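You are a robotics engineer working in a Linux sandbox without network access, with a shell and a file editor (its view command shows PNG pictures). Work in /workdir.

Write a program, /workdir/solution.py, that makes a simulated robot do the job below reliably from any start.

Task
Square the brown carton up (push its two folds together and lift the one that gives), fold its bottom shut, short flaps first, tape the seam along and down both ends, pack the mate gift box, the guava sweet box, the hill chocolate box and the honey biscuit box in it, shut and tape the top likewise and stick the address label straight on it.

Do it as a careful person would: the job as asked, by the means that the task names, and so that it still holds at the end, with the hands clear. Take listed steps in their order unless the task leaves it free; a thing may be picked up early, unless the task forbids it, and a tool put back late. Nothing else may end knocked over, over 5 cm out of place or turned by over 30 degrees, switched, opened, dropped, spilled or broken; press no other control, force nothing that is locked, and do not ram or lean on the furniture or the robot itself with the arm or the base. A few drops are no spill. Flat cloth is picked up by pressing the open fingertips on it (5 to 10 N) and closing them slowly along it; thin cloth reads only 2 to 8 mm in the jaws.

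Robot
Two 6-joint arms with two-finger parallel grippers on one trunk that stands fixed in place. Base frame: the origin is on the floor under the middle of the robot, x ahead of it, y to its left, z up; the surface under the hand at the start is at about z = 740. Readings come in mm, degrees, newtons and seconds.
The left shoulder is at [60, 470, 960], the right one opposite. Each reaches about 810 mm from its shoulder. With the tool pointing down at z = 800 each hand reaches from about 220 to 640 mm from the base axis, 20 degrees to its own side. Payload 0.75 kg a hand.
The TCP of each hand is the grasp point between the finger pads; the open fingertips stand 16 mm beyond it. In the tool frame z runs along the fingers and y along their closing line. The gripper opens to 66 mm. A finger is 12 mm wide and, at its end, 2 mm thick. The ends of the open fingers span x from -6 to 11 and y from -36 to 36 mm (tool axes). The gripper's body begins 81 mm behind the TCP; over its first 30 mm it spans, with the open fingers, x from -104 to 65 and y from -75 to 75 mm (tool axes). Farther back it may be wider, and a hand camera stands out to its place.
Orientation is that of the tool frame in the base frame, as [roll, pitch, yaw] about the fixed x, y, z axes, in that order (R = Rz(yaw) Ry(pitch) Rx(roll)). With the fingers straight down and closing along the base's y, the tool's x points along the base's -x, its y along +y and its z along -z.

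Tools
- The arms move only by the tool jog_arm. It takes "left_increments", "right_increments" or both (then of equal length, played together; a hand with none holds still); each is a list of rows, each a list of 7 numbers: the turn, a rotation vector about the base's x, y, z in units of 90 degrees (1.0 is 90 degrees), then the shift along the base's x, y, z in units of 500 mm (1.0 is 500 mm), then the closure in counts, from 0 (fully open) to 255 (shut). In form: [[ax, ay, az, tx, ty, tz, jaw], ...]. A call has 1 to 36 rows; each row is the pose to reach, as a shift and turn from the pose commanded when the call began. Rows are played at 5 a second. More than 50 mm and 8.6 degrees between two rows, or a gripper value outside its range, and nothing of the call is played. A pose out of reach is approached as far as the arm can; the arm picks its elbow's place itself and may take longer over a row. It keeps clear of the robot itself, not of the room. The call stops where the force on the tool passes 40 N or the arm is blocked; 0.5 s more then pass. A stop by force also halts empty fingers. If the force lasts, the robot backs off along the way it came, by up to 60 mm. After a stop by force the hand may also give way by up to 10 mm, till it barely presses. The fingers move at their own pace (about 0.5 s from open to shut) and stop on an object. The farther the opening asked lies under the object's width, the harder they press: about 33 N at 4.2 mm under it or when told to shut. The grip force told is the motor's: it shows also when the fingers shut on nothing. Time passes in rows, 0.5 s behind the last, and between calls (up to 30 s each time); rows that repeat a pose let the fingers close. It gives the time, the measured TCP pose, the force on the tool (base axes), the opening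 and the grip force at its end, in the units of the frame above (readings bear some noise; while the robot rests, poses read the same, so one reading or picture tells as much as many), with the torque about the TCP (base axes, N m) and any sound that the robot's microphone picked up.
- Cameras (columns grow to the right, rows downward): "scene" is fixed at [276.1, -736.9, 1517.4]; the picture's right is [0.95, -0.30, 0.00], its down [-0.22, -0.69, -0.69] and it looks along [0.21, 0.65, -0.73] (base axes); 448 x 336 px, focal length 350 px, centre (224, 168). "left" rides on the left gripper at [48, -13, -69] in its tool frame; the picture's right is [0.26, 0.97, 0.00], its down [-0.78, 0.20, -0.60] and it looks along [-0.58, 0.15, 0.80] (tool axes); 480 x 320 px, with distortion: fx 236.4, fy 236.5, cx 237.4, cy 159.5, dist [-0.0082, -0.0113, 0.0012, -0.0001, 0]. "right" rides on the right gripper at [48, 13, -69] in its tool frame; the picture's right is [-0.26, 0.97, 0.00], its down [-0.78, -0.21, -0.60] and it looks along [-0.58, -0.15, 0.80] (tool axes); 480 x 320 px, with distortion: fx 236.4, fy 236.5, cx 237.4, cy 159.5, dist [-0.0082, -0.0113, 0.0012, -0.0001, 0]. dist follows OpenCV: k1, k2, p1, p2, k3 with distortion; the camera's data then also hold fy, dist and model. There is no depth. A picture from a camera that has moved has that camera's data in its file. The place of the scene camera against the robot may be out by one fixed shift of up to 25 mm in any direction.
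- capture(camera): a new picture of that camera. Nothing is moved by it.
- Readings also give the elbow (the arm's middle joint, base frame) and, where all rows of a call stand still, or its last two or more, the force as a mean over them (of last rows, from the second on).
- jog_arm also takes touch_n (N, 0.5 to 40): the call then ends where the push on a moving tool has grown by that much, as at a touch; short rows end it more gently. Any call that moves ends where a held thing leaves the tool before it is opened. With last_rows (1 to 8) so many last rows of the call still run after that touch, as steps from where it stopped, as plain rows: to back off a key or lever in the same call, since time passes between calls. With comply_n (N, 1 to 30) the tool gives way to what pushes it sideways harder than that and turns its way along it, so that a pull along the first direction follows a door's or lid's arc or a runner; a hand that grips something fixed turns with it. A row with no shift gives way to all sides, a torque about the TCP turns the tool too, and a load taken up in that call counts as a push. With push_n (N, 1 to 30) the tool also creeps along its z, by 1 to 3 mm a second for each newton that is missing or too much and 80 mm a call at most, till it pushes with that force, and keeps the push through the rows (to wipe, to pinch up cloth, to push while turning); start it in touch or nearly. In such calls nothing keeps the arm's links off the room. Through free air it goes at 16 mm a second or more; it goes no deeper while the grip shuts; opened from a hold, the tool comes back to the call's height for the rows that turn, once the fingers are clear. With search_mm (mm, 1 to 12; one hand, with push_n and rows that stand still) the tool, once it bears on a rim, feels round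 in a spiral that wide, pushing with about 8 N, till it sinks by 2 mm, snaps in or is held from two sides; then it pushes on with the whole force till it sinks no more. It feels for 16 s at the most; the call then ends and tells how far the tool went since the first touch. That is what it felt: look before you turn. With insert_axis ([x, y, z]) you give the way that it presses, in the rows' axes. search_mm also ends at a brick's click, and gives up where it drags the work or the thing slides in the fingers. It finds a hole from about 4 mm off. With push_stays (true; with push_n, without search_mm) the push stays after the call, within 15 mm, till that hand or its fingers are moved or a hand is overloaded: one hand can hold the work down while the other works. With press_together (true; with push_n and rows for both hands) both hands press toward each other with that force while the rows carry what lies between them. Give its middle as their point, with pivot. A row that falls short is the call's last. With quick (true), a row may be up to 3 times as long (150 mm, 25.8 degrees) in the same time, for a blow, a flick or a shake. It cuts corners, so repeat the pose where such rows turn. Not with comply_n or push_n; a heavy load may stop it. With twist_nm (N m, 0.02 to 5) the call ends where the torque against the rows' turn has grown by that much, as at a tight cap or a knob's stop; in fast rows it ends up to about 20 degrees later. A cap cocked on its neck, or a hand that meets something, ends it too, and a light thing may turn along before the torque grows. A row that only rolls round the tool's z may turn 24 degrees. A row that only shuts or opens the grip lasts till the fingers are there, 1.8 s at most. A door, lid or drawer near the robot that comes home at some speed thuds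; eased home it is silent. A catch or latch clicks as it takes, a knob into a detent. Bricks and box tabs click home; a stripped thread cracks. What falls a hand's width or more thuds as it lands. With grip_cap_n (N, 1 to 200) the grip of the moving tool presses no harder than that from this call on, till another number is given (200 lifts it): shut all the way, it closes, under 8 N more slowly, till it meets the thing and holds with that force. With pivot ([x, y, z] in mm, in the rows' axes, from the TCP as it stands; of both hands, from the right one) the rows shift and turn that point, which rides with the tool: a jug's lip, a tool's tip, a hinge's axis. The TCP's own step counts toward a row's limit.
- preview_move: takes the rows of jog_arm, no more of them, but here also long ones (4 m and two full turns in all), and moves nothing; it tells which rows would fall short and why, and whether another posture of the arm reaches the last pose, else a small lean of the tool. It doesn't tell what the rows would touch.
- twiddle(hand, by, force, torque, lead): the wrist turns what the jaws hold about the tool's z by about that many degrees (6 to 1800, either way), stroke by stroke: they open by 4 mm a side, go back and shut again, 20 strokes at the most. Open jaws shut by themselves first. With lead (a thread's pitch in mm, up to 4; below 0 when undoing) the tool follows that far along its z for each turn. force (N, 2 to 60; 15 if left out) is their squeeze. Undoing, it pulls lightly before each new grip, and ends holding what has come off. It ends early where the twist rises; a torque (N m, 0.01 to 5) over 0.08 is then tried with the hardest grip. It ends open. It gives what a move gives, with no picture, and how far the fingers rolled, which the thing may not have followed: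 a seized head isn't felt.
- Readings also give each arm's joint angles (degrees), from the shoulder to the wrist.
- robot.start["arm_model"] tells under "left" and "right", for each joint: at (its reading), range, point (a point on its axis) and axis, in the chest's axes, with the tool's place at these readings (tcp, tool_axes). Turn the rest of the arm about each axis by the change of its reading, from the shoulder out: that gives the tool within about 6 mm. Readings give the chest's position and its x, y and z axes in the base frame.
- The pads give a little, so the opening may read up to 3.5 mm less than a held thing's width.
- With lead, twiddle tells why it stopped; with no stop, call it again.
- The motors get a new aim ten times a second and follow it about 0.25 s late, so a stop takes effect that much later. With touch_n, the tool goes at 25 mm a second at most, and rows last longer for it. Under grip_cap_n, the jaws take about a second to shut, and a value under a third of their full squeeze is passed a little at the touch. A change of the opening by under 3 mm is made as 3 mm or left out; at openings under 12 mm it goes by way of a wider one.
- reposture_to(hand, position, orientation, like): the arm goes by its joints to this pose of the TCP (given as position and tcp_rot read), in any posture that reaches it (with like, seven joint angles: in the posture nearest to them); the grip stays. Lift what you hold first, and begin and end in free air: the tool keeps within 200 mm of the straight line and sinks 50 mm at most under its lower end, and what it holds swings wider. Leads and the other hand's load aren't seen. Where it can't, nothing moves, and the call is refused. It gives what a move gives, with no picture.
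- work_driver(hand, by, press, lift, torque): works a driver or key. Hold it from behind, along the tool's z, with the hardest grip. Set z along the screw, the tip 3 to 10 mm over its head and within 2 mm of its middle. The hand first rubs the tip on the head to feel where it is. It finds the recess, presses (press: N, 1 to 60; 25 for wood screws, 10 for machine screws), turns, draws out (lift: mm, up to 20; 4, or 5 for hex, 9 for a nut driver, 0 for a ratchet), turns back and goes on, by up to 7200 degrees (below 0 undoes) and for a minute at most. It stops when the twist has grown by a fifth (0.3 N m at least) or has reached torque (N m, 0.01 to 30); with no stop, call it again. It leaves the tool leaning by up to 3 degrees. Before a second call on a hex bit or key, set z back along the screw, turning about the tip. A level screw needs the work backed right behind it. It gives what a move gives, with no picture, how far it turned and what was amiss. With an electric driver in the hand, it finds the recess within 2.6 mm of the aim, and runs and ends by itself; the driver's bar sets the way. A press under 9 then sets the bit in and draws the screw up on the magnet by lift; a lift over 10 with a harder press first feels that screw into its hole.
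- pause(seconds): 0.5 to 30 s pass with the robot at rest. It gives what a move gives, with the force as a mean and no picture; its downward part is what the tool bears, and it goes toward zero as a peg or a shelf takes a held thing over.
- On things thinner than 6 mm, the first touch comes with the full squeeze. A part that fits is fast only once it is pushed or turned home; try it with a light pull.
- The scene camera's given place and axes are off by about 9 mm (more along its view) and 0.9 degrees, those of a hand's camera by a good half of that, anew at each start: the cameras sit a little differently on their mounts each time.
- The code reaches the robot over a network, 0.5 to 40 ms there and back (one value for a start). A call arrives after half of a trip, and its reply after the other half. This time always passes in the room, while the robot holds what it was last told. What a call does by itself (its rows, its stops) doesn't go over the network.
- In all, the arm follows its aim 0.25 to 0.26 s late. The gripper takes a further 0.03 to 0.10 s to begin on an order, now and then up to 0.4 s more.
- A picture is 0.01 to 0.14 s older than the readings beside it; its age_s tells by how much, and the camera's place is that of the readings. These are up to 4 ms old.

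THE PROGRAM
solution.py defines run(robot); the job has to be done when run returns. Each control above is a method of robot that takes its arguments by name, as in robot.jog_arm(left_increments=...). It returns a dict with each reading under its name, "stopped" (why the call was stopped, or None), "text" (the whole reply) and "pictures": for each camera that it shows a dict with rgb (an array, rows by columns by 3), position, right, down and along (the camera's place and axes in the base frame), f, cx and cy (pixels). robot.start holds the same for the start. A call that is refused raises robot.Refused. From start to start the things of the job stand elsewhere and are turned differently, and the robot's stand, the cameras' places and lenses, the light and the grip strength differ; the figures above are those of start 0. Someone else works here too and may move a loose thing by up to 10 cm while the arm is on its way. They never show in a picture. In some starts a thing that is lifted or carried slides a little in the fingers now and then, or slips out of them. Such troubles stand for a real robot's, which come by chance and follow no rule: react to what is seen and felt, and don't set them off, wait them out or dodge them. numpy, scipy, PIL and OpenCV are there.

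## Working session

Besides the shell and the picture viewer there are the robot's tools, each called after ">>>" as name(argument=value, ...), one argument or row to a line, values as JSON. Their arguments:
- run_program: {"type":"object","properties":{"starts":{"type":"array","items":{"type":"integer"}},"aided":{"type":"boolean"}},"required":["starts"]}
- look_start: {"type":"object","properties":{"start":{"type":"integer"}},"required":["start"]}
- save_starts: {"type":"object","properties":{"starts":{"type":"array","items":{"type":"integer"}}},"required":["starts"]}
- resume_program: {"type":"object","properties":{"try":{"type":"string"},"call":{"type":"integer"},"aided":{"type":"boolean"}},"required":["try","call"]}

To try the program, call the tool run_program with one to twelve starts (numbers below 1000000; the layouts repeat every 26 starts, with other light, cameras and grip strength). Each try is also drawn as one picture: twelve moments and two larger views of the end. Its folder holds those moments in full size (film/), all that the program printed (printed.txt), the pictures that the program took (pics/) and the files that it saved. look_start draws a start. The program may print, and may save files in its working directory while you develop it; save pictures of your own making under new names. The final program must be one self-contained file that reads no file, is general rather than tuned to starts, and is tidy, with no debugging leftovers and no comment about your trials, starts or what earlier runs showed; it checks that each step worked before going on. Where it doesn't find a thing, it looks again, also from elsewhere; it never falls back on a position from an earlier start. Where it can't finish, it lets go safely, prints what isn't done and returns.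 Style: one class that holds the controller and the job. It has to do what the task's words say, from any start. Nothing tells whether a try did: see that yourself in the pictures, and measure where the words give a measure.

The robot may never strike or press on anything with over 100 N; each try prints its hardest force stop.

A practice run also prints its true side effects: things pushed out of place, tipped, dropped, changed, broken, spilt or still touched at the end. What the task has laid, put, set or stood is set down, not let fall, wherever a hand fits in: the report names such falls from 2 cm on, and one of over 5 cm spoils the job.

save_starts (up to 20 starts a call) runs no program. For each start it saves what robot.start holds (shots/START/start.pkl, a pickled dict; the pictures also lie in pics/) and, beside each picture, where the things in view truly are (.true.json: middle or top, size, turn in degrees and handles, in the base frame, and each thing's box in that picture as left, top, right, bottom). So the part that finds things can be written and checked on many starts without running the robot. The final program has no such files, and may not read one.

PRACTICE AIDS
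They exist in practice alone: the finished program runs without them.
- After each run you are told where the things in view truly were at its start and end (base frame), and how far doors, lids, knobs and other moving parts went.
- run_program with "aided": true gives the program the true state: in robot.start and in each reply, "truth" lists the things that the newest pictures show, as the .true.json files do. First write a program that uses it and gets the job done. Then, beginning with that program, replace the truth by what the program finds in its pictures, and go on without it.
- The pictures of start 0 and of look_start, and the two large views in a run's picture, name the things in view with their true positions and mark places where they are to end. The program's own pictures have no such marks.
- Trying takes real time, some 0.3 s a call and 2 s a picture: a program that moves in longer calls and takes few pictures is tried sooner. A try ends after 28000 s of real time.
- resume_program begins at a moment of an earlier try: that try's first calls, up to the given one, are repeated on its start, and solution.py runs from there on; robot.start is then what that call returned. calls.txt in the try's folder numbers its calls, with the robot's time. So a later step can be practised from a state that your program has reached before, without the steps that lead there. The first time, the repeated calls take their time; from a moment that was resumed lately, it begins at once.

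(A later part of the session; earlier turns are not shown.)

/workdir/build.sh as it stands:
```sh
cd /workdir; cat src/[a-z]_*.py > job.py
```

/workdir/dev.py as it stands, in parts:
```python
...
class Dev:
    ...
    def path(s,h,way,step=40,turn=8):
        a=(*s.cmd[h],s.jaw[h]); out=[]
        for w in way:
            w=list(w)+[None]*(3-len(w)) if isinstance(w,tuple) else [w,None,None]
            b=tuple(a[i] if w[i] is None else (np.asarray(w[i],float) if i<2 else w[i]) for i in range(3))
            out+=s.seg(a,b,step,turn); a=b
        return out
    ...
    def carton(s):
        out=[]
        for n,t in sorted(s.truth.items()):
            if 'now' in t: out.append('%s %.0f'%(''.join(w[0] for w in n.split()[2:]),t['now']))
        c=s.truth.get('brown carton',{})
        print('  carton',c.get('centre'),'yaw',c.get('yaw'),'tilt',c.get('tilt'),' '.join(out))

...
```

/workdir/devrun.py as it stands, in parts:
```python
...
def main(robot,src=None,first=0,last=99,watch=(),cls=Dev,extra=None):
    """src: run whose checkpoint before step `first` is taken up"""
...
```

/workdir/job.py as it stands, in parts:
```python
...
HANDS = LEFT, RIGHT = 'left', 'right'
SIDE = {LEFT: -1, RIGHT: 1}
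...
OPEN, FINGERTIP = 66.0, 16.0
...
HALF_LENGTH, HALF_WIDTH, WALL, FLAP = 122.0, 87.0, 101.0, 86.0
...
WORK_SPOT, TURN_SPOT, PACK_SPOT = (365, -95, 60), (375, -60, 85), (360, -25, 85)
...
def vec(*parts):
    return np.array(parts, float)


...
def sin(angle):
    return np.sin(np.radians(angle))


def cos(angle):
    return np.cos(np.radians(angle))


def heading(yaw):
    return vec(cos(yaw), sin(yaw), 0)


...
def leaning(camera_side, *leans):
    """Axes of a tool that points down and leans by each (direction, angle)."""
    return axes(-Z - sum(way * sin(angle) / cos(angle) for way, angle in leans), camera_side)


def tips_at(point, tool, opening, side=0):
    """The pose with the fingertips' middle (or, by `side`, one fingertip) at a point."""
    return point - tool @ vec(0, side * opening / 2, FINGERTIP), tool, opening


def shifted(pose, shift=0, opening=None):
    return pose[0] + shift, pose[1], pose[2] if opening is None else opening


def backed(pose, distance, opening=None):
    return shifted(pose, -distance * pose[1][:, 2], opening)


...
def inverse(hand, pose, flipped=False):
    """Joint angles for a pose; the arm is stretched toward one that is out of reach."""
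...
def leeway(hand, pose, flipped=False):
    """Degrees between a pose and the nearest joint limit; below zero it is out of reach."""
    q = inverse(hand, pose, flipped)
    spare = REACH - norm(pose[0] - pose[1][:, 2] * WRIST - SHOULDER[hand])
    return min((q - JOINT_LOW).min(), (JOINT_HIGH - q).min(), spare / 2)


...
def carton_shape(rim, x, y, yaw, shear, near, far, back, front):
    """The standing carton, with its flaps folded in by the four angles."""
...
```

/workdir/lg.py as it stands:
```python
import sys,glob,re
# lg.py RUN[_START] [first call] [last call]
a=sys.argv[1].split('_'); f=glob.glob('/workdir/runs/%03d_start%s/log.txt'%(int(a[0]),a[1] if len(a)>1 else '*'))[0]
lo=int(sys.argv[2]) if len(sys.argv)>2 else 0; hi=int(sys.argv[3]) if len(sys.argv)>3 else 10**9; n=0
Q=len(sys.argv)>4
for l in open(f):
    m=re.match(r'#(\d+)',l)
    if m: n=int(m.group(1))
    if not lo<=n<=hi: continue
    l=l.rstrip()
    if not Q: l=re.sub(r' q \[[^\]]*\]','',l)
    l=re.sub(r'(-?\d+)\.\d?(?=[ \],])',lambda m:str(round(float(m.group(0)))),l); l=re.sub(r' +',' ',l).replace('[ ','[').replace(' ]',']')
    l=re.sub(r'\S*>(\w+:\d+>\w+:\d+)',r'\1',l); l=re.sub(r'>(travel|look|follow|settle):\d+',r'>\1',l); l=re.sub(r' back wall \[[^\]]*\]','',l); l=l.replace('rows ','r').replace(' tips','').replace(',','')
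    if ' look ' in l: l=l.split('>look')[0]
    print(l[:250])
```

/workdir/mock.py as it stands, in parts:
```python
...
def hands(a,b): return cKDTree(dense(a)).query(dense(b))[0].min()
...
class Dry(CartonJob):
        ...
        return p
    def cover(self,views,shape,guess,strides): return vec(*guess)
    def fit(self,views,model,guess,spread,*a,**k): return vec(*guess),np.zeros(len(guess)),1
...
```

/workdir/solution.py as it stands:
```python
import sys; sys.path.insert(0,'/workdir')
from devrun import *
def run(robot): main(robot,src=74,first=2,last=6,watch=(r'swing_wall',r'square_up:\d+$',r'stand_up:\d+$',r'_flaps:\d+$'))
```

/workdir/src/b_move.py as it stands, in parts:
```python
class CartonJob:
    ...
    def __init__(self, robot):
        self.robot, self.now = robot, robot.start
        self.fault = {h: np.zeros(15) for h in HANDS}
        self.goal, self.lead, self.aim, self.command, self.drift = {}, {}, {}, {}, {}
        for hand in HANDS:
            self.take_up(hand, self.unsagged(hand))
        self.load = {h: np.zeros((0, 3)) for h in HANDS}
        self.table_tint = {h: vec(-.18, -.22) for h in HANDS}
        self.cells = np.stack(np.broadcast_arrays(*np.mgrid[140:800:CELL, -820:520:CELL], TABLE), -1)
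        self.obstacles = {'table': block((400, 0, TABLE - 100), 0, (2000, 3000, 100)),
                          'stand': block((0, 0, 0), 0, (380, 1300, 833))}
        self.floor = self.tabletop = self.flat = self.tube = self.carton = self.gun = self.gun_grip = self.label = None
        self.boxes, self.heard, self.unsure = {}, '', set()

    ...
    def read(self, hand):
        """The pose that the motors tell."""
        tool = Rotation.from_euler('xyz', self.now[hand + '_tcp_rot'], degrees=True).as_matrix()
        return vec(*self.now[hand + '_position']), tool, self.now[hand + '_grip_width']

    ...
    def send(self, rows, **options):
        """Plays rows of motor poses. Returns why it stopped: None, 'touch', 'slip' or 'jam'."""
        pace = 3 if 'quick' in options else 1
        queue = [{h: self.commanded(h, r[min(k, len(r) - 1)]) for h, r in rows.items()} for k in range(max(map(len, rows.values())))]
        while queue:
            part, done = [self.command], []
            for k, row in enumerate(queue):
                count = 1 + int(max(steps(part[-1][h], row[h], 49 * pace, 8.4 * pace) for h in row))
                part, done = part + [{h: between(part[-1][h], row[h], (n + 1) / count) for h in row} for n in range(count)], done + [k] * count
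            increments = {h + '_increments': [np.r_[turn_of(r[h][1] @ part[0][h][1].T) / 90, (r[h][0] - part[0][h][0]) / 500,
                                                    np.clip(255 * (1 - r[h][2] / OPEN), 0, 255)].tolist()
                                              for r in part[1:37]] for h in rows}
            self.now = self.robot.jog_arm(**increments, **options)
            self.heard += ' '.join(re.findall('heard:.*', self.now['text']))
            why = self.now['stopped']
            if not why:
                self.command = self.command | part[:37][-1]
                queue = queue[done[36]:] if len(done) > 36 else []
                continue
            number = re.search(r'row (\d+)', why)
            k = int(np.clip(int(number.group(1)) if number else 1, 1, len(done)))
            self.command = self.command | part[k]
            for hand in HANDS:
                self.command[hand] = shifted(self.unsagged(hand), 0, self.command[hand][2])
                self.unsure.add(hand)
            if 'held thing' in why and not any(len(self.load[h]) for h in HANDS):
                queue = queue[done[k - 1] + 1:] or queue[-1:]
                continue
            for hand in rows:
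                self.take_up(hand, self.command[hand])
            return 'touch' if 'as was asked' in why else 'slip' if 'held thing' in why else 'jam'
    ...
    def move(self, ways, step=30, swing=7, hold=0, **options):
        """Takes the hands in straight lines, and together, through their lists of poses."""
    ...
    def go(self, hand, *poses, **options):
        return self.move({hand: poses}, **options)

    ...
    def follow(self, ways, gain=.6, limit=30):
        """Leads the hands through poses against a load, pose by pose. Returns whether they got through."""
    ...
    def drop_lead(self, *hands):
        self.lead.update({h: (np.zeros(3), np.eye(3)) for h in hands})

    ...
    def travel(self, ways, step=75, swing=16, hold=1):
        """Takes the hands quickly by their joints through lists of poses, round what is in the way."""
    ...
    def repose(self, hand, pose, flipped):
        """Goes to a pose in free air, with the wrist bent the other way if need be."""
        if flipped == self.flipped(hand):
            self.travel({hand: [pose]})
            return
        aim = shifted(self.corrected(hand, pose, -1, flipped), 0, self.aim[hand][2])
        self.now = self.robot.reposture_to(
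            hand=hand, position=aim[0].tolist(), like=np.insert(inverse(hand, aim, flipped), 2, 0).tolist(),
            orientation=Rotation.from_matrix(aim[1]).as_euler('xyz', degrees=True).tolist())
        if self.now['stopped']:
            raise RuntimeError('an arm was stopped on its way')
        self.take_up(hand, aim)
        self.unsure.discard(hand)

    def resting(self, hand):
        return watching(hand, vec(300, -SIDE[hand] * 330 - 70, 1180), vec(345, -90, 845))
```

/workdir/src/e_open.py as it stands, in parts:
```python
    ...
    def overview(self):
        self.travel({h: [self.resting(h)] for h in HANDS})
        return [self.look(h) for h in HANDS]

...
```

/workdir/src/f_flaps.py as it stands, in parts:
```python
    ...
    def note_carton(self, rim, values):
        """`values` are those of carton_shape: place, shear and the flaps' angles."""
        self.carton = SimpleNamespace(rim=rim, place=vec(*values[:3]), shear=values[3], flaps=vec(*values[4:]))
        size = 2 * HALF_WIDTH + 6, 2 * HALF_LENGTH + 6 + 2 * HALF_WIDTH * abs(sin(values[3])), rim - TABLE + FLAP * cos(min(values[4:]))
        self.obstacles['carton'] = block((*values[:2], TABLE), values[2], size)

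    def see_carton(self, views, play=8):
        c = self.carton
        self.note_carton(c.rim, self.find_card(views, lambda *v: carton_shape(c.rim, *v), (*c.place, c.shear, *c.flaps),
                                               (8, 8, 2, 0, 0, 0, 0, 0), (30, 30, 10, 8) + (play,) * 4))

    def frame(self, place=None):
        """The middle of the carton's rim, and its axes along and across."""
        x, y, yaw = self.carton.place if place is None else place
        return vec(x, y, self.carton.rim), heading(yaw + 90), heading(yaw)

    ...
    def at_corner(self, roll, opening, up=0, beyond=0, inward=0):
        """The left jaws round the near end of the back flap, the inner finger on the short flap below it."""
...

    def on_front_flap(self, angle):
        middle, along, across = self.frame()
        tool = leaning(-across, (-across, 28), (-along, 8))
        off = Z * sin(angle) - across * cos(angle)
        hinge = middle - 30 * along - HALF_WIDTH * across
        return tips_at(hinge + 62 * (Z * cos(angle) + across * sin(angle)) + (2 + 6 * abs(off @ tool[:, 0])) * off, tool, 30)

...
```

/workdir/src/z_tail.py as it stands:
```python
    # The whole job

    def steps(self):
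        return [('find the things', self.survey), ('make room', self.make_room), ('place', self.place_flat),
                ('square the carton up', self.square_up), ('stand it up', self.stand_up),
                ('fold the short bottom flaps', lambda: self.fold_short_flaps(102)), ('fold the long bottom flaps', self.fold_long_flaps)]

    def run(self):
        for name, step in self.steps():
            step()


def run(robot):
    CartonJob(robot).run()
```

```bash
cd /workdir; for n in 062 064 065; do echo "=== $n"; cat runs/${n}_start13/solution.py; done; sed -n 150,260p dev.py
```

```text
=== 062
import sys; sys.path.insert(0,'/workdir')
from dev import *
def run(robot):
    d=Dev(robot,(61,192)); d.lax=1
    d.state('start',pic='a0')
    c,n=A(355,-97,850),Rz(77)@X
    if 'dry' not in os.getcwd():
        c,l,n=standing(d); n=np.cross(l,Z); c=c+850*Z
    print(c,n)
    d.go('right',d.c('right')+Z*100,quiet=True)
    for h in SIDE:
        p,R,_=sq(h,c+Z*60,n,0,25,60); d.repost(h,p,R)
    d.both(*[[sq(h,c,n,0,25,30)] for h in SIDE],step=20,hold=1); d.state('near',pic='a1')
    d.both(*[[sq(h,c,n,0,25,-18)] for h in SIDE],step=8,hold=2); d.state('sq',pic='a2')
    c=A(375,-60,0); n=Rz(85)@X
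    for k,(z,phi,tau) in enumerate(((950,0,12),(950,-45,0),(950,-90,0),(950,-135,0),(950,-180,-12),(830,-180,-22),(812,-180,-22))):
        d.both(*[[sq(h,c+Z*z,n,phi,tau,-18)] for h in SIDE],step=15,turn=5,hold=2); d.state('%d'%phi,pic='a%d'%(k+3))
    d.both(*[[sq(h,c+Z*812,n,180,-22,30)] for h in SIDE],step=10); d.state('free',pic='b0')
=== 064
import sys; sys.path.insert(0,'/workdir')
from dev import *
def run(robot):
    d=Dev(robot,(61,192)); d.lax=1
    h='left'
    L=A(613,115,815)
    def lab(L,yaw,tau=20,back=0,dz=0,j=255,off=50):
        f=Rz(yaw)@X; g=np.cross(Z,f); a=Rz(yaw-off)@X; t=np.radians(tau)
        R=frame(a*np.cos(t)-Z*np.sin(t),x=np.cross(a,Z))
        return L-45*f+18*g+Z*dz-a*back-R@A(0,0,16),R,j
    def st(t):
        d.cap(h,t); d.show(h,t); print('    ',d.truth.get('address label'))
    d.go(h,d.c(h)+A(0,60,60),quiet=True)
    d.repost(h,*lab(L,14,back=60,dz=40)[:2],flip=True); d.go(h,lab(L,14,back=45,j=130),quiet=True); d.settle({h:lab(L,14,back=45)[:2]},n=2); st('a0')
    d.go(h,d.c(h)+Rz(-36)@X*45,step=10,quiet=True); d.settle({h:lab(L,14)[:2]},n=1); st('a1')
    d.grip(h,255,n=4,quiet=True); st('a2')
    f=Rz(14)@X; c0=d.c(h)
    for k,(b,z) in enumerate(((10,20),(20,50),(40,90),(80,160))):
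        d.go(h,c0-f*b+Z*z,step=8,hold=1,quiet=True); st('b%d'%k); d.cap('scene','c%d'%k)
=== 065
import sys; sys.path.insert(0,'/workdir')
from dev import *
def run(robot):
    d=Dev(robot,(64,215)); d.lax=1
    h='left'
    c,n=A(389,-44,929),Rz(96)@X; l=np.cross(Z,n); B=np.array([l,n,Z])
    def lab(L,yaw,tau=20,back=0,dz=0,j=255,off=50):
        f=Rz(yaw)@X; g=np.cross(Z,f); a=Rz(yaw-off)@X; t=np.radians(tau)
        R=frame(a*np.cos(t)-Z*np.sin(t),x=np.cross(a,Z))
        return L-45*f+18*g+Z*dz-a*back-R@A(0,0,16),R,j
    def st(t):
        d.cap('scene',t); d.cap('right','r'+t); t_=d.truth.get('address label'); print('#%d'%d.n,t,B@(d.tip(h,A(0,0,16))-c),d.F(h),B@(A(*t_['centre'])-c),t_['yaw'],t_['tilt'],t_['foot_top_z'],'R',B@(d.tip('right',A(0,0,16))-c),d.F('right'))
    def rub(s,z,j=80):
        R=frame(-Z+n*0.55,y=n); R=frame(-Z+n*0.55,x=-Z); return c+l*s+n*36+Z*z-R@A(0,0,16),R,j
    L=c+n*40
    d.go('right',d.c('right')+Z*200,quiet=True); d.jgo('right',*rub(-30,110),quiet=True)
    d.go(h,d.c(h)+Z*50,lab(L-l*12,4,dz=85),quiet=True); st('a0')
    d.go(h,lab(L-l*10,4,dz=45),step=8,quiet=True); st('a1')
    d.go(h,lab(L,4,dz=14),step=6,quiet=True); st('a2')
    d.go('right',rub(-20,20),quiet=True); d.go('right',rub(-20,-8),step=6,hold=2,quiet=True); st('a3')
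    d.go('right',rub(-45,-8),rub(15,-8),step=8,quiet=True); st('a4')
    d.grip(h,200,quiet=True); st('a5')
    d.go(h,lab(L,4,dz=14,back=40,j=200),step=6,quiet=True); st('a6')
    d.go(h,lab(L,4,dz=60,back=100,j=200),step=20,quiet=True)
    d.go('right',rub(55,-8),step=8,quiet=True); d.go('right',rub(55,100),quiet=True); st('a7')
            n=max(len(s.seg((*s.cmd[h],0),b[h],step,turn)) for h in b)
            r=s.play({h:s.seg((*s.cmd[h],s.jaw[h]),b[h],n=n) for h in b},quiet=True)
            for h,v in ways.items():
                e=v[k][0]-s.pose(h)[0]; o=off[h]+gain*e; off[h]=o*min(1,cap/np.linalg.norm(o+1e-9))
                if log: print('   #%d'%s.n,h[0],'miss',-e,'off',off[h],'F',s.F(h))
            if r['stopped'] or max(np.linalg.norm(s.F(h)) for h in ways)>fmax: print('   follow ended'); return None
        return off
    def touch(s,h,u,dist=40,n=5):
        u=unit(u); p0=s.pose(h)[0]
        for k in range(6):
            a=s.pose(h)[0]; rest=dist-(a-p0)@u
            r=s.go(h,s.c(h)+u*max(rest,12),step=5,touch_n=n,quiet=True)
            if not r['stopped']: return False
            if k and (s.pose(h)[0]-a)@u<1.5: return True
    def ang(s,n): 
        t=s.truth.get('brown carton '+n); return t['now'] if t else float('nan')
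    def state(s,tag='',cam='scene',pic=None):
        s.truth={}; s.cap(cam,pic); out=[]
        for n,t in sorted(s.truth.items()):
            if 'now' in t: out.append('%s %.0f'%(''.join(w[0] for w in n.split()[2:]),t['now']))
        c=s.truth.get('brown carton') or s.truth.get('brown carton back wall') or {}
        print('#%d'%s.n,tag,'front' if 'brown carton' in s.truth else 'back',c.get('centre'),c.get('yaw'),c.get('tilt'),' '.join(out))
    def F(s,h): return np.array(s.r.get(h+'_mean force',s.r[h+'_force']))
def startno(): return int(os.getcwd().split('start')[-1])
def gunR(e,t=-X):
    e=np.radians(e); gx=-(np.cos(e)*t+np.sin(e)*Z); gy=-np.sin(e)*t+np.cos(e)*Z
    return np.column_stack([gx,gy,np.cross(gx,gy)])
FL=np.diag([-1.,1,-1])
def gunpose(P,e,t=-X,gx=-52,beta=0):
    G=gunR(e,t); return np.asarray(P,float)-G@A(141.5-gx,-33.5,0),G@Ry(-beta)@FL
def wallpose(h,C,G,phi,gap,ds=35,tau=30,da=0,cam=1):
    """both fingertips across an end wall; G=(axis bottom->top, long to the left, front->back)"""
    a,l,n=G.T; sg=-SIDE[h]; phi,tau=np.radians([phi,tau])
    w=n*np.sin(phi)-l*np.cos(phi); o=sg*(l*np.sin(phi)+n*np.cos(phi))
    z=-o*np.cos(tau)+a*np.sin(tau); R=frame(z,x=cam*a)
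    return C+sg*(118+gap)*l+2*o+ds*w+da*a-R@A(0,0,16),R
def flappose(H,out,a,gam,r=64,dl=0,back=0,cam=1):
    """pinch of a standing flap with hinge middle H, outward normal out, folded inward by a;
    the hand leans by gam toward Z x out, its camera to that side (cam=1) or the other"""
    out=unit(out); l=np.cross(Z,out); a,g=np.radians([a,gam]); f=Z*np.cos(a)-out*np.sin(a)
    z=-f*np.cos(g)-l*np.sin(g)
    return H+r*f+dl*l-back*z,frame(z,x=cam*l)
def standing(d):
    """centre, long axis (right->left), cross direction (front->back) of the standing carton from the truth"""
    P={}
    for k in ('left','right','front','back'):
        t=d.truth.get('brown carton' if k=='front' else 'brown carton %s wall'%k)
        if t: P[k]=A(*t['centre'][:2],0); continue
        for e in ('bottom','top'):
            t=d.truth.get('brown carton %s %s flap'%(k,e))
            if t: P[k]=A(*t['pivot'][:2],0)
    c=np.mean([(P[a]+P[b])/2 for a,b in (('left','right'),('front','back')) if a in P and b in P],0)
    l=unit(P['left']-c if 'left' in P else c-P['right']); w=unit(P['back']-c if 'back' in P else c-P['front'])
    return c,l,w
def wipe(H,out,side,a,w=66,r=66,tau=0,gam=0,back=0,dz=0,ds=0,x=None):
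    """outer pad on a flap (hinge middle H) folded by a; hand leans outward by tau, toward side by gam"""
    a,tau,gam=np.radians([a,tau,gam]); f=Z*np.cos(a)-out*np.sin(a); nn=out*np.cos(a)+Z*np.sin(a)
    z=(-Z*np.cos(gam)-side*np.sin(gam))*np.cos(tau)-out*np.sin(tau)
    R=frame(z,x=-side*np.cos(gam)+Z*np.sin(gam) if x is None else x); y=R[:,1]*np.sign(R[:,1]@out)
    return (H+Z*dz+ds*side+r*f+2*nn-w/2*y-R@A(0,0,16+back),R,255*(1-w/66) if w>4 else 255)
def corner(H,o,s,rho,w,dz=0,ds=0,do=0,gam=55,skew=12,d=44):
    """the jaws round the end of a long flap (hinge middle H, outward o), the inner finger on the short flap at end s"""
    g=np.radians(gam); R=frame(-s*np.sin(g)-Z*np.cos(g),x=-Z)
    R=rv(np.cross(o,Z)*rho)@rv(np.cross(s,o)*skew)@R
    sg=np.sign(R[:,1]@(rv(np.cross(o,Z)*rho)@o))
    Q=H+(122+ds)*s+(do-3)*o+Z*(dz-2+(2+0.5*(d-ds))*np.sin(np.radians(rho)))
    return Q-R@A(6+0.325*d,-sg*w/2,16-d),R,255*(1-w/66)
def pliers(H,o,s,rho,w,u=45,dz=0,ds=0,gam=55,d=28):
    """as corner, but rolling about the inner finger's back, which rests on the rim u from the long wall"""
    g=np.radians(gam); R=frame(-s*np.sin(g)-Z*np.cos(g),x=-Z); T=rv(np.cross(o,Z)*rho)
    R=T@rv(np.cross(s,o)*(10+rho/8))@R; sg=np.sign(R[:,1]@(T@o))
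    return H+(122+ds)*s-u*o+Z*(dz-2)-R@A(6+0.325*d,-sg*(w/2+2+0.46*d),16-d),R,255*(1-w/66)

def gunstate(d,tag=''):
    g=d.truth.get('red tape gun')
    if not g or 'handles' not in g: print('  no gun',g); return
    p,R=d.pose('right'); c=A(*g['centre']); gy=R[:,1]*-np.sign(R[:,0]@(c-p)); gx=unit(c-A(*g['handles'][0])-17*gy); gy=unit(gy-gx*(gx@gy))
    G=np.column_stack([gx,gy,np.cross(gx,gy)]); P=c+G@A(141.5,-50.5,0)
    print('  ',tag,'roller',P,'in tool',R.T@(P-p),'tcp in gun',G.T@(p-c),'beta %.0f'%np.degrees(np.arcsin(gx@R[:,2])),[k for k in d.truth if 'tape' in k and 'gun' not in k])
    return P
def sq(h,c,n,phi,tau,gap=0,cam=1):
    """both fingertips across a long wall, turned by phi about n"""
    o=-SIDE[h]*n; a=rv(n*phi)@Z; t=np.radians(tau)
    R=frame(-o*np.cos(t)-a*np.sin(t),x=cam*a)
    return c+(89+gap)*o-R@A(0,0,16),R,0
def straddle(c,out,side,u,z,th,s=65,gam=12,w=66):
    """open jaws astride a long flap; the inner fingertip u from its hinge and z above it; leaning inward by th"""
    t,g=np.radians([th,gam]); y=out*np.cos(t)+Z*np.sin(t); up=Z*np.cos(t)-out*np.sin(t)
    zz=-up*np.cos(g)-side*np.sin(g); R=frame(zz,x=-side*np.cos(g)+up*np.sin(g))
    return c+(87-u)*out+s*side+z*Z+w/2*y-R@A(0,0,16),R,255*(1-w/66)
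def hold(c,side,n,z=-8,s=70,dn=-15,tau=45,w=0):
    t=np.radians(tau); R=frame(-Z*np.cos(t)-side*np.sin(t),x=-n)
    return c+s*side+dn*n+z*Z-R@A(0,0,16),R,255
```

```bash
cd /workdir; python3 lg.py 075 198 300 | cut -c1-200
```

```text
#198 look right overview:898
 fit see_carton:1069>find_card:907 [349 -79 60 -17 0 0 0 0] -> [357 -84 60 -15 0 -1 -3 2] sd [1 1 0 1 8 1 3 2] agree 0.79
== step 5 fold the short bottom flaps: call 198 sim 209 wall 628
#199 t211 fold_short_flaps:1097>travel r6 | l [251 -22 1036] lag [1 1 -1] F [-5 10 -5] w 66 | r [446 -158 1036] lag [2 -1 0] F [-6 -5 -3] w 66.0
 T front [418 -22 876] 150 90 bbf 0 btf 0 bw 104 fbf 0 ftf 1 lbf -0 ltf 1 lw 76 rbf 0 rtf 0 rw 76
#200 t212 <lambda>:1164>fold_short_flaps:1098 r3 | l [244 -31 988] lag [-1 0 1] F [6 -11 2] w 66 | r [453 -153 990] lag [1 0 -1] F [2 -1 3] w 66.0
 P201 front [418 -22 876] 150 90 bbf 0 btf 0 bw 104 fbf 0 ftf 1 lbf -0 ltf 1 lw 76 rbf 0 rtf 0 rw 76
#202 t213 <lambda>:1164>fold_short_flaps:1099 r1 | l [244 -31 987] lag [-2 0 2] F [4 -6 1] w 2 | r [454 -154 989] lag [0 0 0] F [0 -1 3] w 2.3
 P203 front [417 -22 877] 150 90 bbf 0 btf 0 bw 104 fbf 0 ftf 1 lbf 1 ltf 1 lw 76 rbf 1 rtf 0 rw 76
#204 t216 <lambda>:1164>fold_short_flaps:1106 r9 | l [253 -46 992] lag [0 2 -3] F [-4 10 -5] w 2 | r [465 -166 990] lag [0 -1 -1] F [-7 -4 -2] w 2.3
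 P205 front [405 -19 879] 151 90 bbf 0 btf -0 bw 90 fbf 0 ftf 1 lbf 0 ltf 1 lw 90 rbf -0 rtf 0 rw 90
#206 t217 fold_short_flaps:1110>follow r2 | l [262 -52 988] lag [3 1 0] F [3 -10 2] w 13 | r [458 -163 989] lag [-4 4 -1] F [4 1 2] w 12.6
 T front [412 -23 876] 151 90 bbf 0 btf -0 bw 93 fbf 0 ftf 1 lbf 4 ltf 1 lw 87 rbf 4 rtf 0 rw 87
#207 t218 fold_short_flaps:1110>follow r2 | l [269 -58 988] lag [6 2 -2] F [4 -12 3] w 18 | r [448 -159 988] lag [-5 5 -1] F [6 1 4] w 17.9
 T front [413 -25 876] 152 90 bbf 0 btf 0 bw 94 fbf 0 ftf 1 lbf 11 ltf 1 lw 86 rbf 10 rtf 0 rw 86
#208 t218 fold_short_flaps:1110>follow r2 | l [277 -64 987] lag [7 2 -3] F [2 -10 4] w 25 | r [438 -153 985] lag [-4 4 -1] F [-1 -5 3] w 24.6
 T front [413 -26 876] 152 90 bbf 0 btf 1 bw 96 fbf 0 ftf 1 lbf 19 ltf 1 lw 84 rbf 18 rtf 0 rw 84
#209 t220 fold_short_flaps:1110>follow r2 | l [288 -71 984] lag [6 3 -4] F [0 -9 4] w 30 | r [428 -146 982] lag [-5 3 -2] F [5 -2 4] w 30.2
 T front [414 -26 876] 152 90 bbf -1 btf 0 bw 96 fbf -1 ftf 1 lbf 29 ltf 1 lw 84 rbf 30 rtf 0 rw 84
#210 t220 fold_short_flaps:1110>follow r2 | l [300 -77 977] lag [4 3 -3] F [-1 -8 5] w 37 | r [417 -138 975] lag [-4 2 -1] F [5 -2 4] w 36.9
 T front [414 -25 876] 151 90 bbf -2 btf 0 bw 96 fbf -2 ftf 1 lbf 44 ltf 1 lw 84 rbf 44 rtf 0 rw 84
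#211 t222 fold_short_flaps:1110>follow r2 | l [316 -78 965] lag [-3 -1 -1] F [-1 -3 3] w 40 | r [405 -133 964] lag [1 0 1] F [0 -3 3] w 40.3
 T front [414 -23 876] 149 90 bbf -2 btf -0 bw 93 fbf -2 ftf 2 lbf 64 ltf 1 lw 87 rbf 64 rtf 0 rw 87
#212 t223 fold_short_flaps:1110>follow r2 | l [321 -78 954] lag [-7 -2 -3] F [0 -6 4] w 36 | r [402 -129 954] lag [2 -2 -3] F [-4 -6 4] w 36.3
 T front [415 -21 876] 149 90 bbf -2 btf -1 bw 93 fbf -2 ftf 2 lbf 77 ltf 1 lw 87 rbf 77 rtf 0 rw 87
#213 t224 fold_short_flaps:1110>follow r2 | l [321 -77 937] lag [-9 -2 -1] F [3 -10 2] w 32 | r [398 -125 936] lag [7 -7 0] F [-7 -4 2] w 32.0
 T front [414 -20 876] 149 90 bbf -2 btf -1 bw 92 fbf -2 ftf 3 lbf 95 ltf 1 lw 88 rbf 93 rtf 0 rw 88
#214 t224 fold_short_flaps:1110>follow r2 | l [319 -74 924] lag [-9 -3 0] F [2 -3 5] w 32 | r [400 -124 926] lag [8 -9 -2] F [-3 0 5] w 28.5
 T front [415 -19 876] 149 90 bbf -2 btf -1 bw 92 fbf -2 ftf 3 lbf 102 ltf 1 lw 88 rbf 106 rtf 0 rw 88
#215 t226 <lambda>:1164>fold_short_flaps:1113 r6 | l [313 -79 1034] lag [-1 0 1] F [0 -1 -4] w 29 | r [411 -134 916] lag [5 -4 2] F [-9 -2 1] w 0.0
 P216 front [417 -25 876] 150 90 bbf -2 btf 0 bw 92 fbf -2 ftf 1 lbf 101 ltf 1 lw 88 rbf 53 rtf 0 rw 88
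== step 6 fold the long bottom flaps: call 216 sim 226 wall 733
#217 t228 fold_long_flaps:1139>travel r6 | l [284 48 1020] lag [1 1 -1] F [2 1 2] w 65.9
 T front [417 -25 876] 150 90 bbf -2 btf 0 bw 92 fbf -2 ftf 1 lbf 101 ltf 1 lw 88 rbf 53 rtf 0 rw 88
#218 t230 fold_long_flaps:1140 r9 | l [338 16 929] lag [-2 3 -14] F [1 -1 9] w 49.7
 P219 front [417 -25 876] 150 90 bbf -2 btf 0 bw 92 fbf -2 ftf 1 lbf 102 ltf 1 lw 88 rbf 108 rtf 0 rw 88
#220 t231 fold_long_flaps:1142 r2 | l [337 19 927] lag [-3 3 -11] F [2 3 5] w 19.8
 P221 front [416 -23 876] 150 90 bbf -1 btf 0 bw 91 fbf 2 ftf 2 lbf 102 ltf 1 lw 89 rbf 108 rtf 0 rw 89
#222 t234 fold_long_flaps:1142 r5 | l [334 18 934] lag [-1 3 -11] F [0 1 0] w 16 ['stopped in row 5 (left hand): the held thing left the tool; the commanded pose is now the measured one']
 P223 front [412 -23 876] 151 90 bbf -2 btf 1 bw 92 fbf 23 ftf 0 lbf 102 ltf 1 lw 88 rbf 96 rtf 0 rw 88
#224 t235 fold_long_flaps:1142 r5 | l [332 17 936] lag [-1 3 -11] F [1 1 0] w 13 ['stopped in row 2 (left hand): the held thing left the tool; the commanded pose is now the measured one']
 P225 front [411 -22 878] 151 91 bbf -2 btf -1 bw 91 fbf 29 ftf 0 lbf 103 ltf 1 lw 89 rbf 93 rtf 0 rw 89
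#226 t237 fold_long_flaps:1144 r4 | r [445 -162 1010] lag [4 -4 -5] F [-11 -4 -3] w 0.0
 P227 front [411 -22 878] 151 91 bbf -2 btf -0 bw 91 fbf 29 ftf 0 lbf 87 ltf 1 lw 89 rbf 92 rtf 0 rw 89
#228 t238 fold_long_flaps:1145>travel r4 | r [328 -205 1058] lag [4 -6 -6] F [5 3 2] w 30.0
 T front [411 -22 878] 151 91 bbf -2 btf -0 bw 91 fbf 29 ftf 0 lbf 87 ltf 1 lw 89 rbf 92 rtf 0 rw 89
#229 t239 fold_long_flaps:1146 r4 | r [338 -188 994] lag [6 -4 -5] F [-5 -4 -2] w 30.0
 P230 front [411 -22 878] 151 91 bbf 1 btf -0 bw 91 fbf 29 ftf 0 lbf 87 ltf 1 lw 89 rbf 92 rtf 0 rw 89
#231 t240 fold_long_flaps:1147>follow r2 | r [349 -172 992] lag [5 -2 -4] F [-5 -5 -1] w 29.9
 T front [417 -9 876] 160 90 bbf 5 btf -0 bw 91 fbf 26 ftf 1 lbf 87 ltf 1 lw 89 rbf 88 rtf 0 rw 89
#232 t241 fold_long_flaps:1147>follow r2 | r [364 -160 982] lag [0 3 -2] F [-5 -9 0] w 29.8
 T front [424 4 876] 165 90 bbf 10 btf -0 bw 91 fbf 26 ftf 2 lbf 87 ltf 1 lw 89 rbf 89 rtf 0 rw 89
#233 t242 fold_long_flaps:1147>follow r2 | r [376 -150 967] lag [-4 7 -2] F [-6 -13 3] w 29.6
 T front [432 14 876] 167 90 bbf 15 btf -0 bw 91 fbf 25 ftf 3 lbf 87 lw 89 rbf 89 rtf 0 rw 89
#234 t243 fold_long_flaps:1147>follow r2 | r [381 -137 955] lag [-4 2 -6] F [-5 -13 6] w 29.6
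 T front [432 15 876] 167 90 bbf 41 btf -0 bw 91 fbf 25 ftf 3 lbf 87 lw 89 rbf 89 rtf 0 rw 89
#235 t244 fold_long_flaps:1147>follow r2 | r [383 -128 945] lag [-4 -4 -11] F [1 -6 14] w 29.8
 T front [432 15 876] 167 90 bbf 64 btf -0 bw 92 fbf 25 ftf 3 lbf 88 lw 88 rbf 89 rtf 0 rw 88
#236 t246 fold_long_flaps:1149 r7 | l [274 69 994] lag [0 4 -9] F [1 -7 -1] w 43.6
 P237 front [430 18 876] 169 90 bbf 65 btf -1 bw 92 fbf 14 lbf 87 ltf 1 lw 88 rbf 89 rtf 0 rw 88
#238 t249 fold_long_flaps:1150>travel r11 | l [324 2 1053] lag [-2 2 -10] F [-5 5 -2] w 65.7
 T front [430 19 876] 169 90 bbf 65 btf -1 bw 92 fbf 14 lbf 87 ltf 1 lw 88 rbf 89 rtf 0 rw 88
#239 t250 fold_long_flaps:1151 r4 | l [333 -50 1013] lag [1 4 -20] F [-5 8 4] w 65.3
 P240 front [430 19 876] 169 90 bbf 65 btf -1 bw 92 fbf 30 lbf 88 ltf 1 lw 88 rbf 89 rtf 0 rw 88
#241 t251 fold_long_flaps:1152>follow r2 | l [331 -61 1003] lag [-4 3 -23] F [-1 7 6] w 65.4
 T front [430 19 876] 168 90 bbf 65 btf -1 bw 92 fbf 39 lbf 88 ltf 1 lw 88 rbf 89 rtf 0 rw 88
#242 t252 fold_long_flaps:1152>follow r3 | l [324 -73 978] lag [-3 5 -16] F [0 2 6] w 65.1
 T front [429 25 877] 168 90 bbf 63 btf -5 bw 92 fbf 57 lbf 89 ltf 1 lw 88 rbf 89 rtf 0 rw 88
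#243 t253 fold_long_flaps:1152>follow r3 | l [318 -74 946] lag [0 1 -1] F [0 4 4] w 65.3
 T front [425 37 876] 168 90 bbf 55 btf -5 bw 91 fbf 76 lbf 89 ltf 1 lw 89 rbf 89 rtf -0 rw 89
#244 t254 fold_long_flaps:1152>follow r2 | l [316 -78 937] lag [1 4 -8] F [0 5 8] w 65.8
 T front [425 37 876] 168 90 bbf 55 btf -5 bw 91 fbf 77 ftf 4 lbf 89 lw 89 rbf 89 rtf -0 rw 89
#245 t255 fold_long_flaps:1155 r1 | l [316 -82 935] lag [1 7 -24] F [-2 5 6] w 65.7
 P246 front [425 37 876] 168 90 bbf 55 btf -5 bw 91 fbf 76 ftf 4 lbf 89 lw 89 rbf 89 rtf -0 rw 89
#247 t256 fold_long_flaps:1156 r3 | r [374 -126 1007] lag [5 -5 -3] F [0 0 -4] w 30.0
 P248 front [425 38 876] 168 90 bbf 39 btf -5 bw 91 fbf 75 ftf 4 lbf 89 lw 89 rbf 89 rtf -0 rw 89
== end: call 248 sim 256 wall 922 {'jog_arm': 819 'capture': 93}
```

```bash
cd /workdir; python3 - <<'E'
import re
p='src/f_flaps.py'; s=open(p).read()
s=s.replace("lambda *v: carton_shape(c.rim, *v), (*c.place, c.shear, *c.flaps),","lambda *v: carton_shape(c.rim, *v), [(*c.place, c.shear, *c.flaps)],")
i=s.index("    def on_front_flap")
s=s[:i]+'''    def trap_short_flaps(self):
        """Bends the back flap in so far that it stays over the short flaps."""
        self.travel({LEFT: [self.at_corner(10, OPEN, 100, 60, 25)]})
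        self.go(LEFT, *(self.at_corner(10, *a) for a in ((OPEN, 50, 15, 25), (OPEN, 35, 0, 25), (50, -8, 0, 18))), step=18)
        self.go(LEFT, *(self.at_corner(roll, opening, -8, 0, 3) for roll, opening in ((20, 20), (36, 14), (50, 10))), step=15, swing=5)
        self.drop_lead(RIGHT)
        self.go(RIGHT, backed(self.goal[RIGHT], 45), shifted(backed(self.goal[RIGHT], 60), 45 * Z))
        self.go(LEFT, self.at_corner(62, 7, -8, 0, 3), self.at_corner(72, 5, -8, 0, 3), swing=5, hold=1)
        self.go(LEFT, *(self.at_corner(*a) for a in ((55, 30, 0, 0, 8), (48, 44, 12, 50, 14), (30, 44, 70, 80))), step=22)
        self.note_carton(self.carton.rim, (*self.carton.place, 0, 88, 88, 28, 0))
        self.see_carton(self.overview())

    def on_long_flap(self, hand, angle):
        """The left hand works the back flap and the right hand the front one."""
        middle, _, across = self.frame()
        out = -SIDE[hand] * across
        tool, face = leaning(-out, (out, 36)), out * cos(angle) + Z * sin(angle)
        point = middle + HALF_WIDTH * out + 60 * (Z * cos(angle) - out * sin(angle))
        return tips_at(point + (2 + 6 * abs(face @ tool[:, 0])) * face, tool, OPEN)

    def fold_long_flaps(self):
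        """Wipes both long flaps down at once, so that the light carton is not pushed about."""
        first = dict(zip(HANDS, self.carton.flaps[2:]))
        self.travel({h: [backed(self.on_long_flap(h, first[h] - 14), 45)] for h in HANDS})
        self.move({h: [self.on_long_flap(h, first[h] - 6)] for h in HANDS}, step=20)
        if not self.follow({LEFT: [self.on_long_flap(LEFT, min(first[LEFT] + 13 * k, 92)) for k in range(8)],
                            RIGHT: [self.on_long_flap(RIGHT, a) for a in (0, 10, 20, 34, 48, 62, 76, 90)]}, gain=.5):
            raise RuntimeError('the long flaps do not fold')
        self.drop_lead(*HANDS)
        self.move({h: [self.on_long_flap(h, 66), self.on_long_flap(h, 45), backed(self.on_long_flap(h, 35), 50)] for h in HANDS}, step=20)
        self.note_carton(self.carton.rim, (*self.carton.place, 0, 88, 88, 52, 52))
        self.see_carton(self.overview())
'''
open(p,'w').write(s)
p='src/z_tail.py'; s=open(p).read()
s=s.replace("('fold the long bottom flaps', self.fold_long_flaps)]","('trap', self.trap_short_flaps),\n                ('fold the long bottom flaps', self.fold_long_flaps)]")
open(p,'w').write(s)
p='src/b_move.py'; s=open(p).read()
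s=s.replace("self.boxes, self.heard, self.unsure = {}, '', set()","self.boxes, self.heard, self.unsure, self.owed = {}, '', set(), {}")
s=s.replace("""            part, done = [self.command], []
""","""            part, done, queue, self.owed = [self.command], [], [self.owed | row for row in queue], {}
""")
s=s.replace("for r in part[1:37]] for h in rows}","for r in part[1:37]] for h in queue[0]}")
s=s.replace("""            self.command = self.command | part[k]
            for hand in HANDS:""","""            self.owed = {h: queue[0].get(h, self.command[h]) for h in HANDS if h not in rows}
            self.command = self.command | part[k]
            for hand in HANDS:""")
s=s.replace("""        self.unsure.discard(hand)
""","""        self.unsure.discard(hand)
        self.owed.pop(hand, None)
""")
open(p,'w').write(s)
s=open('mock.py').read()
s=s.replace("def cover(self,views,shape,guess,strides): return vec(*guess)","def cover(self,views,shape,guess,strides): return vec(*guess[0])")
open('mock.py','w').write(s)
E
sh build.sh; time python3 mock.py 0 13 | cut -c1-220
cat > solution.py <<'E'
import sys; sys.path.insert(0,'/workdir')
from devrun import *
def run(robot): main(robot,src=75,first=3,last=7,watch=(r'square_up:\d+>swing_wall',r'(trap_short|long)_flaps:\d+$'))
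E
```

```text
start 0
    [(270, 315, 75, True), (326, 167, 131, True), (375, 255, 120, True), (497, 194, -89, True)]
    flat [395.  -5. -90.] 0
  FAILED fold the long bottom flaps RuntimeError('the left hand does not reach [ 422.    4. 1036.]') 
   t 111 calls 70 pics 22 findthi 8+0; makeroo 20+1; placepla 8+1; squareup 26+1; standup 20+1; foldfla 15+0; traptra 13+0
start 13
    [(600, 270, 105, True), (309, 264, -138, True), (495, 210, 60, True), (434, 314, -30, True)]
    flat [367.  55. -90.] 44
   square_up:1015>pinch_folds:992 right gun -10 [ 373. -353.  764.]
   square_up:1015>pinch_folds:997 right gun -7 [ 372. -352.  781.]
  FAILED fold the long bottom flaps RuntimeError('the left hand does not reach [ 422.    4. 1036.]') 
   t 112 calls 70 pics 22 findthi 8+0; makeroo 21+1; placepla 8+1; squareup 27+1; standup 20+1; foldfla 15+0; traptra 13+0
real	0m8.357s
user	0m8.046s
sys	0m0.167s
```

```bash
cd /workdir; cat > /tmp/t.py <<'E'
import sys; sys.path.insert(0,'/workdir')
from mock import *
for spot in (WORK_SPOT,(365,-95,75),(375,-60,85),PACK_SPOT):
  for rim in (927,844):
    m=vec(*spot[:2],rim); ac=heading(spot[2]); al=heading(spot[2]+90)
    for lean in (36,):
      for cam in ('in','out'):
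        out_=[]
        P={}
        for h in HANDS:
          out=-SIDE[h]*ac
          for angle,back in ((14 if h==LEFT else -14,45),(45,0),(92,0)):
            tool,face=leaning(-out if cam=='in' else out,(out,lean)),out*cos(angle)+Z*sin(angle)
            p=backed(tips_at(m+87*out+60*(Z*cos(angle)-out*sin(angle))+5*face,tool,66),back); P[h]=p
            out_.append('%s %.0f %s'%(h[0],leeway(h,p),inverse(h,p)[3:].round()))
        print(spot,rim,cam,out_,round(hands(P[LEFT],P[RIGHT])))
E
python3 /tmp/t.py
```

```text
(365, -95, 60) 927 in ['l -17 [ 36. 100. 111.]', 'l -6 [ 34.  89. 109.]', 'l -2 [ 34.  81. 107.]', 'r 23 [ 16.  44. 152.]', 'r 20 [ 15.  33. 155.]', 'r 23 [ 18.  25. 152.]'] 35
(365, -95, 60) 927 out ['l -17 [ 36. 100. -69.]', 'l -6 [ 34.  89. -71.]', 'l -2 [ 34.  81. -73.]', 'r 53 [ 16.  44. -28.]', 'r 61 [ 15.  33. -25.]', 'r 60 [ 18.  25. -28.]'] 1
(365, -95, 60) 844 in ['l 6 [36. 82. 98.]', 'l 5 [36. 75. 99.]', 'l 5 [36. 70. 99.]', 'r 34 [ 25.  27. 141.]', 'r 34 [ 29.  17. 141.]', 'r 49 [ 43.  11. 126.]'] 35
(365, -95, 60) 844 out ['l 6 [ 36.  82. -82.]', 'l 5 [ 36.  75. -81.]', 'l 5 [ 36.  70. -81.]', 'r 41 [ 25.  27. -39.]', 'r 52 [ 29.  17. -39.]', 'r 55 [ 43.  11. -54.]'] 1
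(365, -95, 75) 927 in ['l 18 [ 32.  75. 114.]', 'l 15 [ 32.  69. 117.]', 'l 15 [ 32.  63. 115.]', 'r 56 [ 32.  55. 119.]', 'r 51 [ 32.  42. 124.]', 'r 55 [ 36.  35. 120.]'] 35
(365, -95, 75) 927 out ['l 18 [ 32.  75. -66.]', 'l 15 [ 32.  69. -63.]', 'l 15 [ 32.  63. -65.]', 'r 59 [ 32.  55. -61.]', 'r 65 [ 32.  42. -56.]', 'r 64 [ 36.  35. -60.]'] 1
(365, -95, 75) 844 in ['l 33 [ 36.  63. 105.]', 'l 26 [ 36.  57. 108.]', 'l 23 [ 37.  53. 107.]', 'r 48 [ 41.  41. 105.]', 'r 57 [ 46.  29. 107.]', 'r 55 [55. 24. 98.]'] 35
(365, -95, 75) 844 out ['l 33 [ 36.  63. -75.]', 'l 26 [ 36.  57. -72.]', 'l 23 [ 37.  53. -73.]', 'r 48 [ 41.  41. -75.]', 'r 57 [ 46.  29. -73.]', 'r 55 [ 55.  24. -82.]'] 1
(375, -60, 85) 927 in ['l 41 [ 31.  65. 118.]', 'l 35 [ 31.  58. 121.]', 'l 35 [ 32.  53. 119.]', 'r 65 [ 35.  61. 109.]', 'r 60 [ 34.  49. 115.]', 'r 57 [ 37.  43. 112.]'] 35
(375, -60, 85) 927 out ['l 41 [ 31.  65. -62.]', 'l 35 [ 31.  58. -59.]', 'l 35 [ 32.  53. -61.]', 'r 65 [ 35.  61. -71.]', 'r 62 [ 34.  49. -65.]', 'r 57 [ 37.  43. -68.]'] 1
(375, -60, 85) 844 in ['l 48 [ 36.  53. 109.]', 'l 38 [ 37.  47. 111.]', 'l 32 [ 38.  43. 110.]', 'r 60 [42. 48. 97.]', 'r 55 [ 44.  38. 101.]', 'r 48 [50. 33. 96.]'] 35
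(375, -60, 85) 844 out ['l 48 [ 36.  53. -71.]', 'l 38 [ 37.  47. -69.]', 'l 32 [ 38.  43. -70.]', 'r 60 [ 42.  48. -83.]', 'r 55 [ 44.  38. -79.]', 'r 48 [ 50.  33. -84.]'] 1
(360, -25, 85) 927 in ['l 54 [ 33.  63. 114.]', 'l 50 [ 33.  55. 116.]', 'l 45 [ 35.  50. 114.]', 'r 60 [ 33.  57. 115.]', 'r 54 [ 32.  47. 121.]', 'r 54 [ 35.  41. 119.]'] 35
(360, -25, 85) 927 out ['l 54 [ 33.  63. -66.]', 'l 50 [ 33.  55. -64.]', 'l 45 [ 35.  50. -66.]', 'r 69 [ 33.  57. -65.]', 'r 60 [ 32.  47. -59.]', 'r 54 [ 35.  41. -61.]'] 1
(360, -25, 85) 844 in ['l 54 [ 38.  51. 104.]', 'l 44 [ 40.  44. 106.]', 'l 38 [ 43.  40. 103.]', 'r 61 [ 41.  44. 103.]', 'r 53 [ 42.  35. 108.]', 'r 46 [ 47.  30. 103.]'] 35
(360, -25, 85) 844 out ['l 54 [ 38.  51. -76.]', 'l 44 [ 40.  44. -74.]', 'l 38 [ 43.  40. -77.]', 'r 61 [ 41.  44. -77.]', 'r 53 [ 42.  35. -72.]', 'r 46 [ 47.  30. -77.]'] 1
```

```bash
cd /workdir; cat > /tmp/t.py <<'E'
import sys; sys.path.insert(0,'/workdir')
from mock import *
for spot in (WORK_SPOT,(365,-95,55),(365,-90,66)):
  for rim in (927,844):
    m=vec(*spot[:2],rim); ac=heading(spot[2]); al=heading(spot[2]+90)
    for lean in ({LEFT:24,RIGHT:48},{LEFT:18,RIGHT:52}):
        out_=[]
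        P={}
        for h in HANDS:
          out=-SIDE[h]*ac
          for angle,back in ((14 if h==LEFT else -14,45),(45,0),(92,0)):
            tool,face=leaning(-out,(out,lean[h])),out*cos(angle)+Z*sin(angle)
            p=backed(tips_at(m+87*out+60*(Z*cos(angle)-out*sin(angle))+5*face,tool,66),back); P[h]=p
            out_.append('%s %.0f %s'%(h[0],leeway(h,p),inverse(h,p)[3:].round()))
        print(spot,rim,lean[LEFT],out_,round(hands(P[LEFT],P[RIGHT])))
E
python3 /tmp/t.py
```

```text
(365, -95, 60) 927 24 ['l -22 [ 24. 107. 114.]', 'l -22 [ 23. 100. 116.]', 'l -22 [ 22.  96. 116.]', 'r 41 [ 35.  31. 133.]', 'r 46 [ 42.  18. 129.]', 'r 51 [ 66.  12. 104.]'] 35
(365, -95, 60) 927 18 ['l -24 [ 18. 109. 115.]', 'l -22 [ 17. 103. 117.]', 'l -22 [ 17.  98. 118.]', 'r 37 [ 45.  28. 122.]', 'r 48 [ 62.  15. 108.]', 'r 48 [99. 12. 71.]'] 33
(365, -95, 60) 844 24 ['l -3 [ 23.  90. 107.]', 'l -3 [ 23.  84. 109.]', 'l -3 [ 23.  79. 109.]', 'r 30 [72. 18. 93.]', 'r 44 [111.  13.  58.]', 'r 37 [138.  16.  31.]'] 35
(365, -95, 60) 844 18 ['l -22 [ 17. 102. 113.]', 'l -17 [ 17.  93. 114.]', 'l -17 [ 16.  89. 115.]', 'r 27 [94. 19. 69.]', 'r 41 [131.  17.  37.]', 'r 28 [147.  23.  21.]'] 33
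(365, -95, 55) 927 24 ['l -25 [ 25. 108. 109.]', 'l -22 [ 24. 102. 111.]', 'l -22 [ 23.  98. 112.]', 'r 19 [ 18.  26. 156.]', 'r 23 [ 23.  14. 152.]', 'r 50 [ 51.   6. 124.]'] 35
(365, -95, 55) 927 18 ['l -30 [ 19. 110. 110.]', 'l -24 [ 18. 104. 112.]', 'l -22 [ 17. 100. 113.]', 'r 27 [ 26.  21. 148.]', 'r 44 [ 45.   8. 131.]', 'r 47 [117.   6.  58.]'] 33
(365, -95, 55) 844 24 ['l -22 [ 24. 102. 106.]', 'l -22 [ 23.  95. 108.]', 'l -17 [ 23.  88. 108.]', 'r 29 [ 63.   9. 110.]', 'r 39 [136.   8.  39.]', 'r 16 [159.  14.  16.]'] 35
(365, -95, 55) 844 18 ['l -22 [ 18. 103. 108.]', 'l -22 [ 17.  97. 110.]', 'l -22 [ 17.  93. 110.]', 'r 25 [110.  10.  63.]', 'r 20 [155.  14.  20.]', 'r 10 [165.  21.  10.]'] 33
(365, -90, 66) 927 24 ['l -22 [ 23. 105. 120.]', 'l -11 [ 21.  93. 120.]', 'l -5 [ 21.  86. 119.]', 'r 44 [ 45.  38. 116.]', 'r 53 [ 51.  24. 114.]', 'r 53 [69. 19. 96.]'] 35
(365, -90, 66) 927 18 ['l -22 [ 17. 108. 121.]', 'l -22 [ 16. 102. 123.]', 'l -22 [ 16.  97. 123.]', 'r 40 [ 55.  36. 105.]', 'r 50 [67. 22. 98.]', 'r 50 [89. 19. 75.]'] 33
(365, -90, 66) 844 24 ['l 7 [ 22.  81. 110.]', 'l 5 [ 22.  75. 113.]', 'l 4 [ 22.  71. 113.]', 'r 34 [72. 27. 84.]', 'r 46 [96. 19. 66.]', 'r 49 [119.  20.  44.]'] 35
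(365, -90, 66) 844 18 ['l 1 [ 16.  87. 115.]', 'l -0 [ 16.  82. 117.]', 'l -1 [ 16.  78. 118.]', 'r 30 [87. 29. 68.]', 'r 44 [113.  22.  49.]', 'r 45 [130.  25.  32.]'] 33
```

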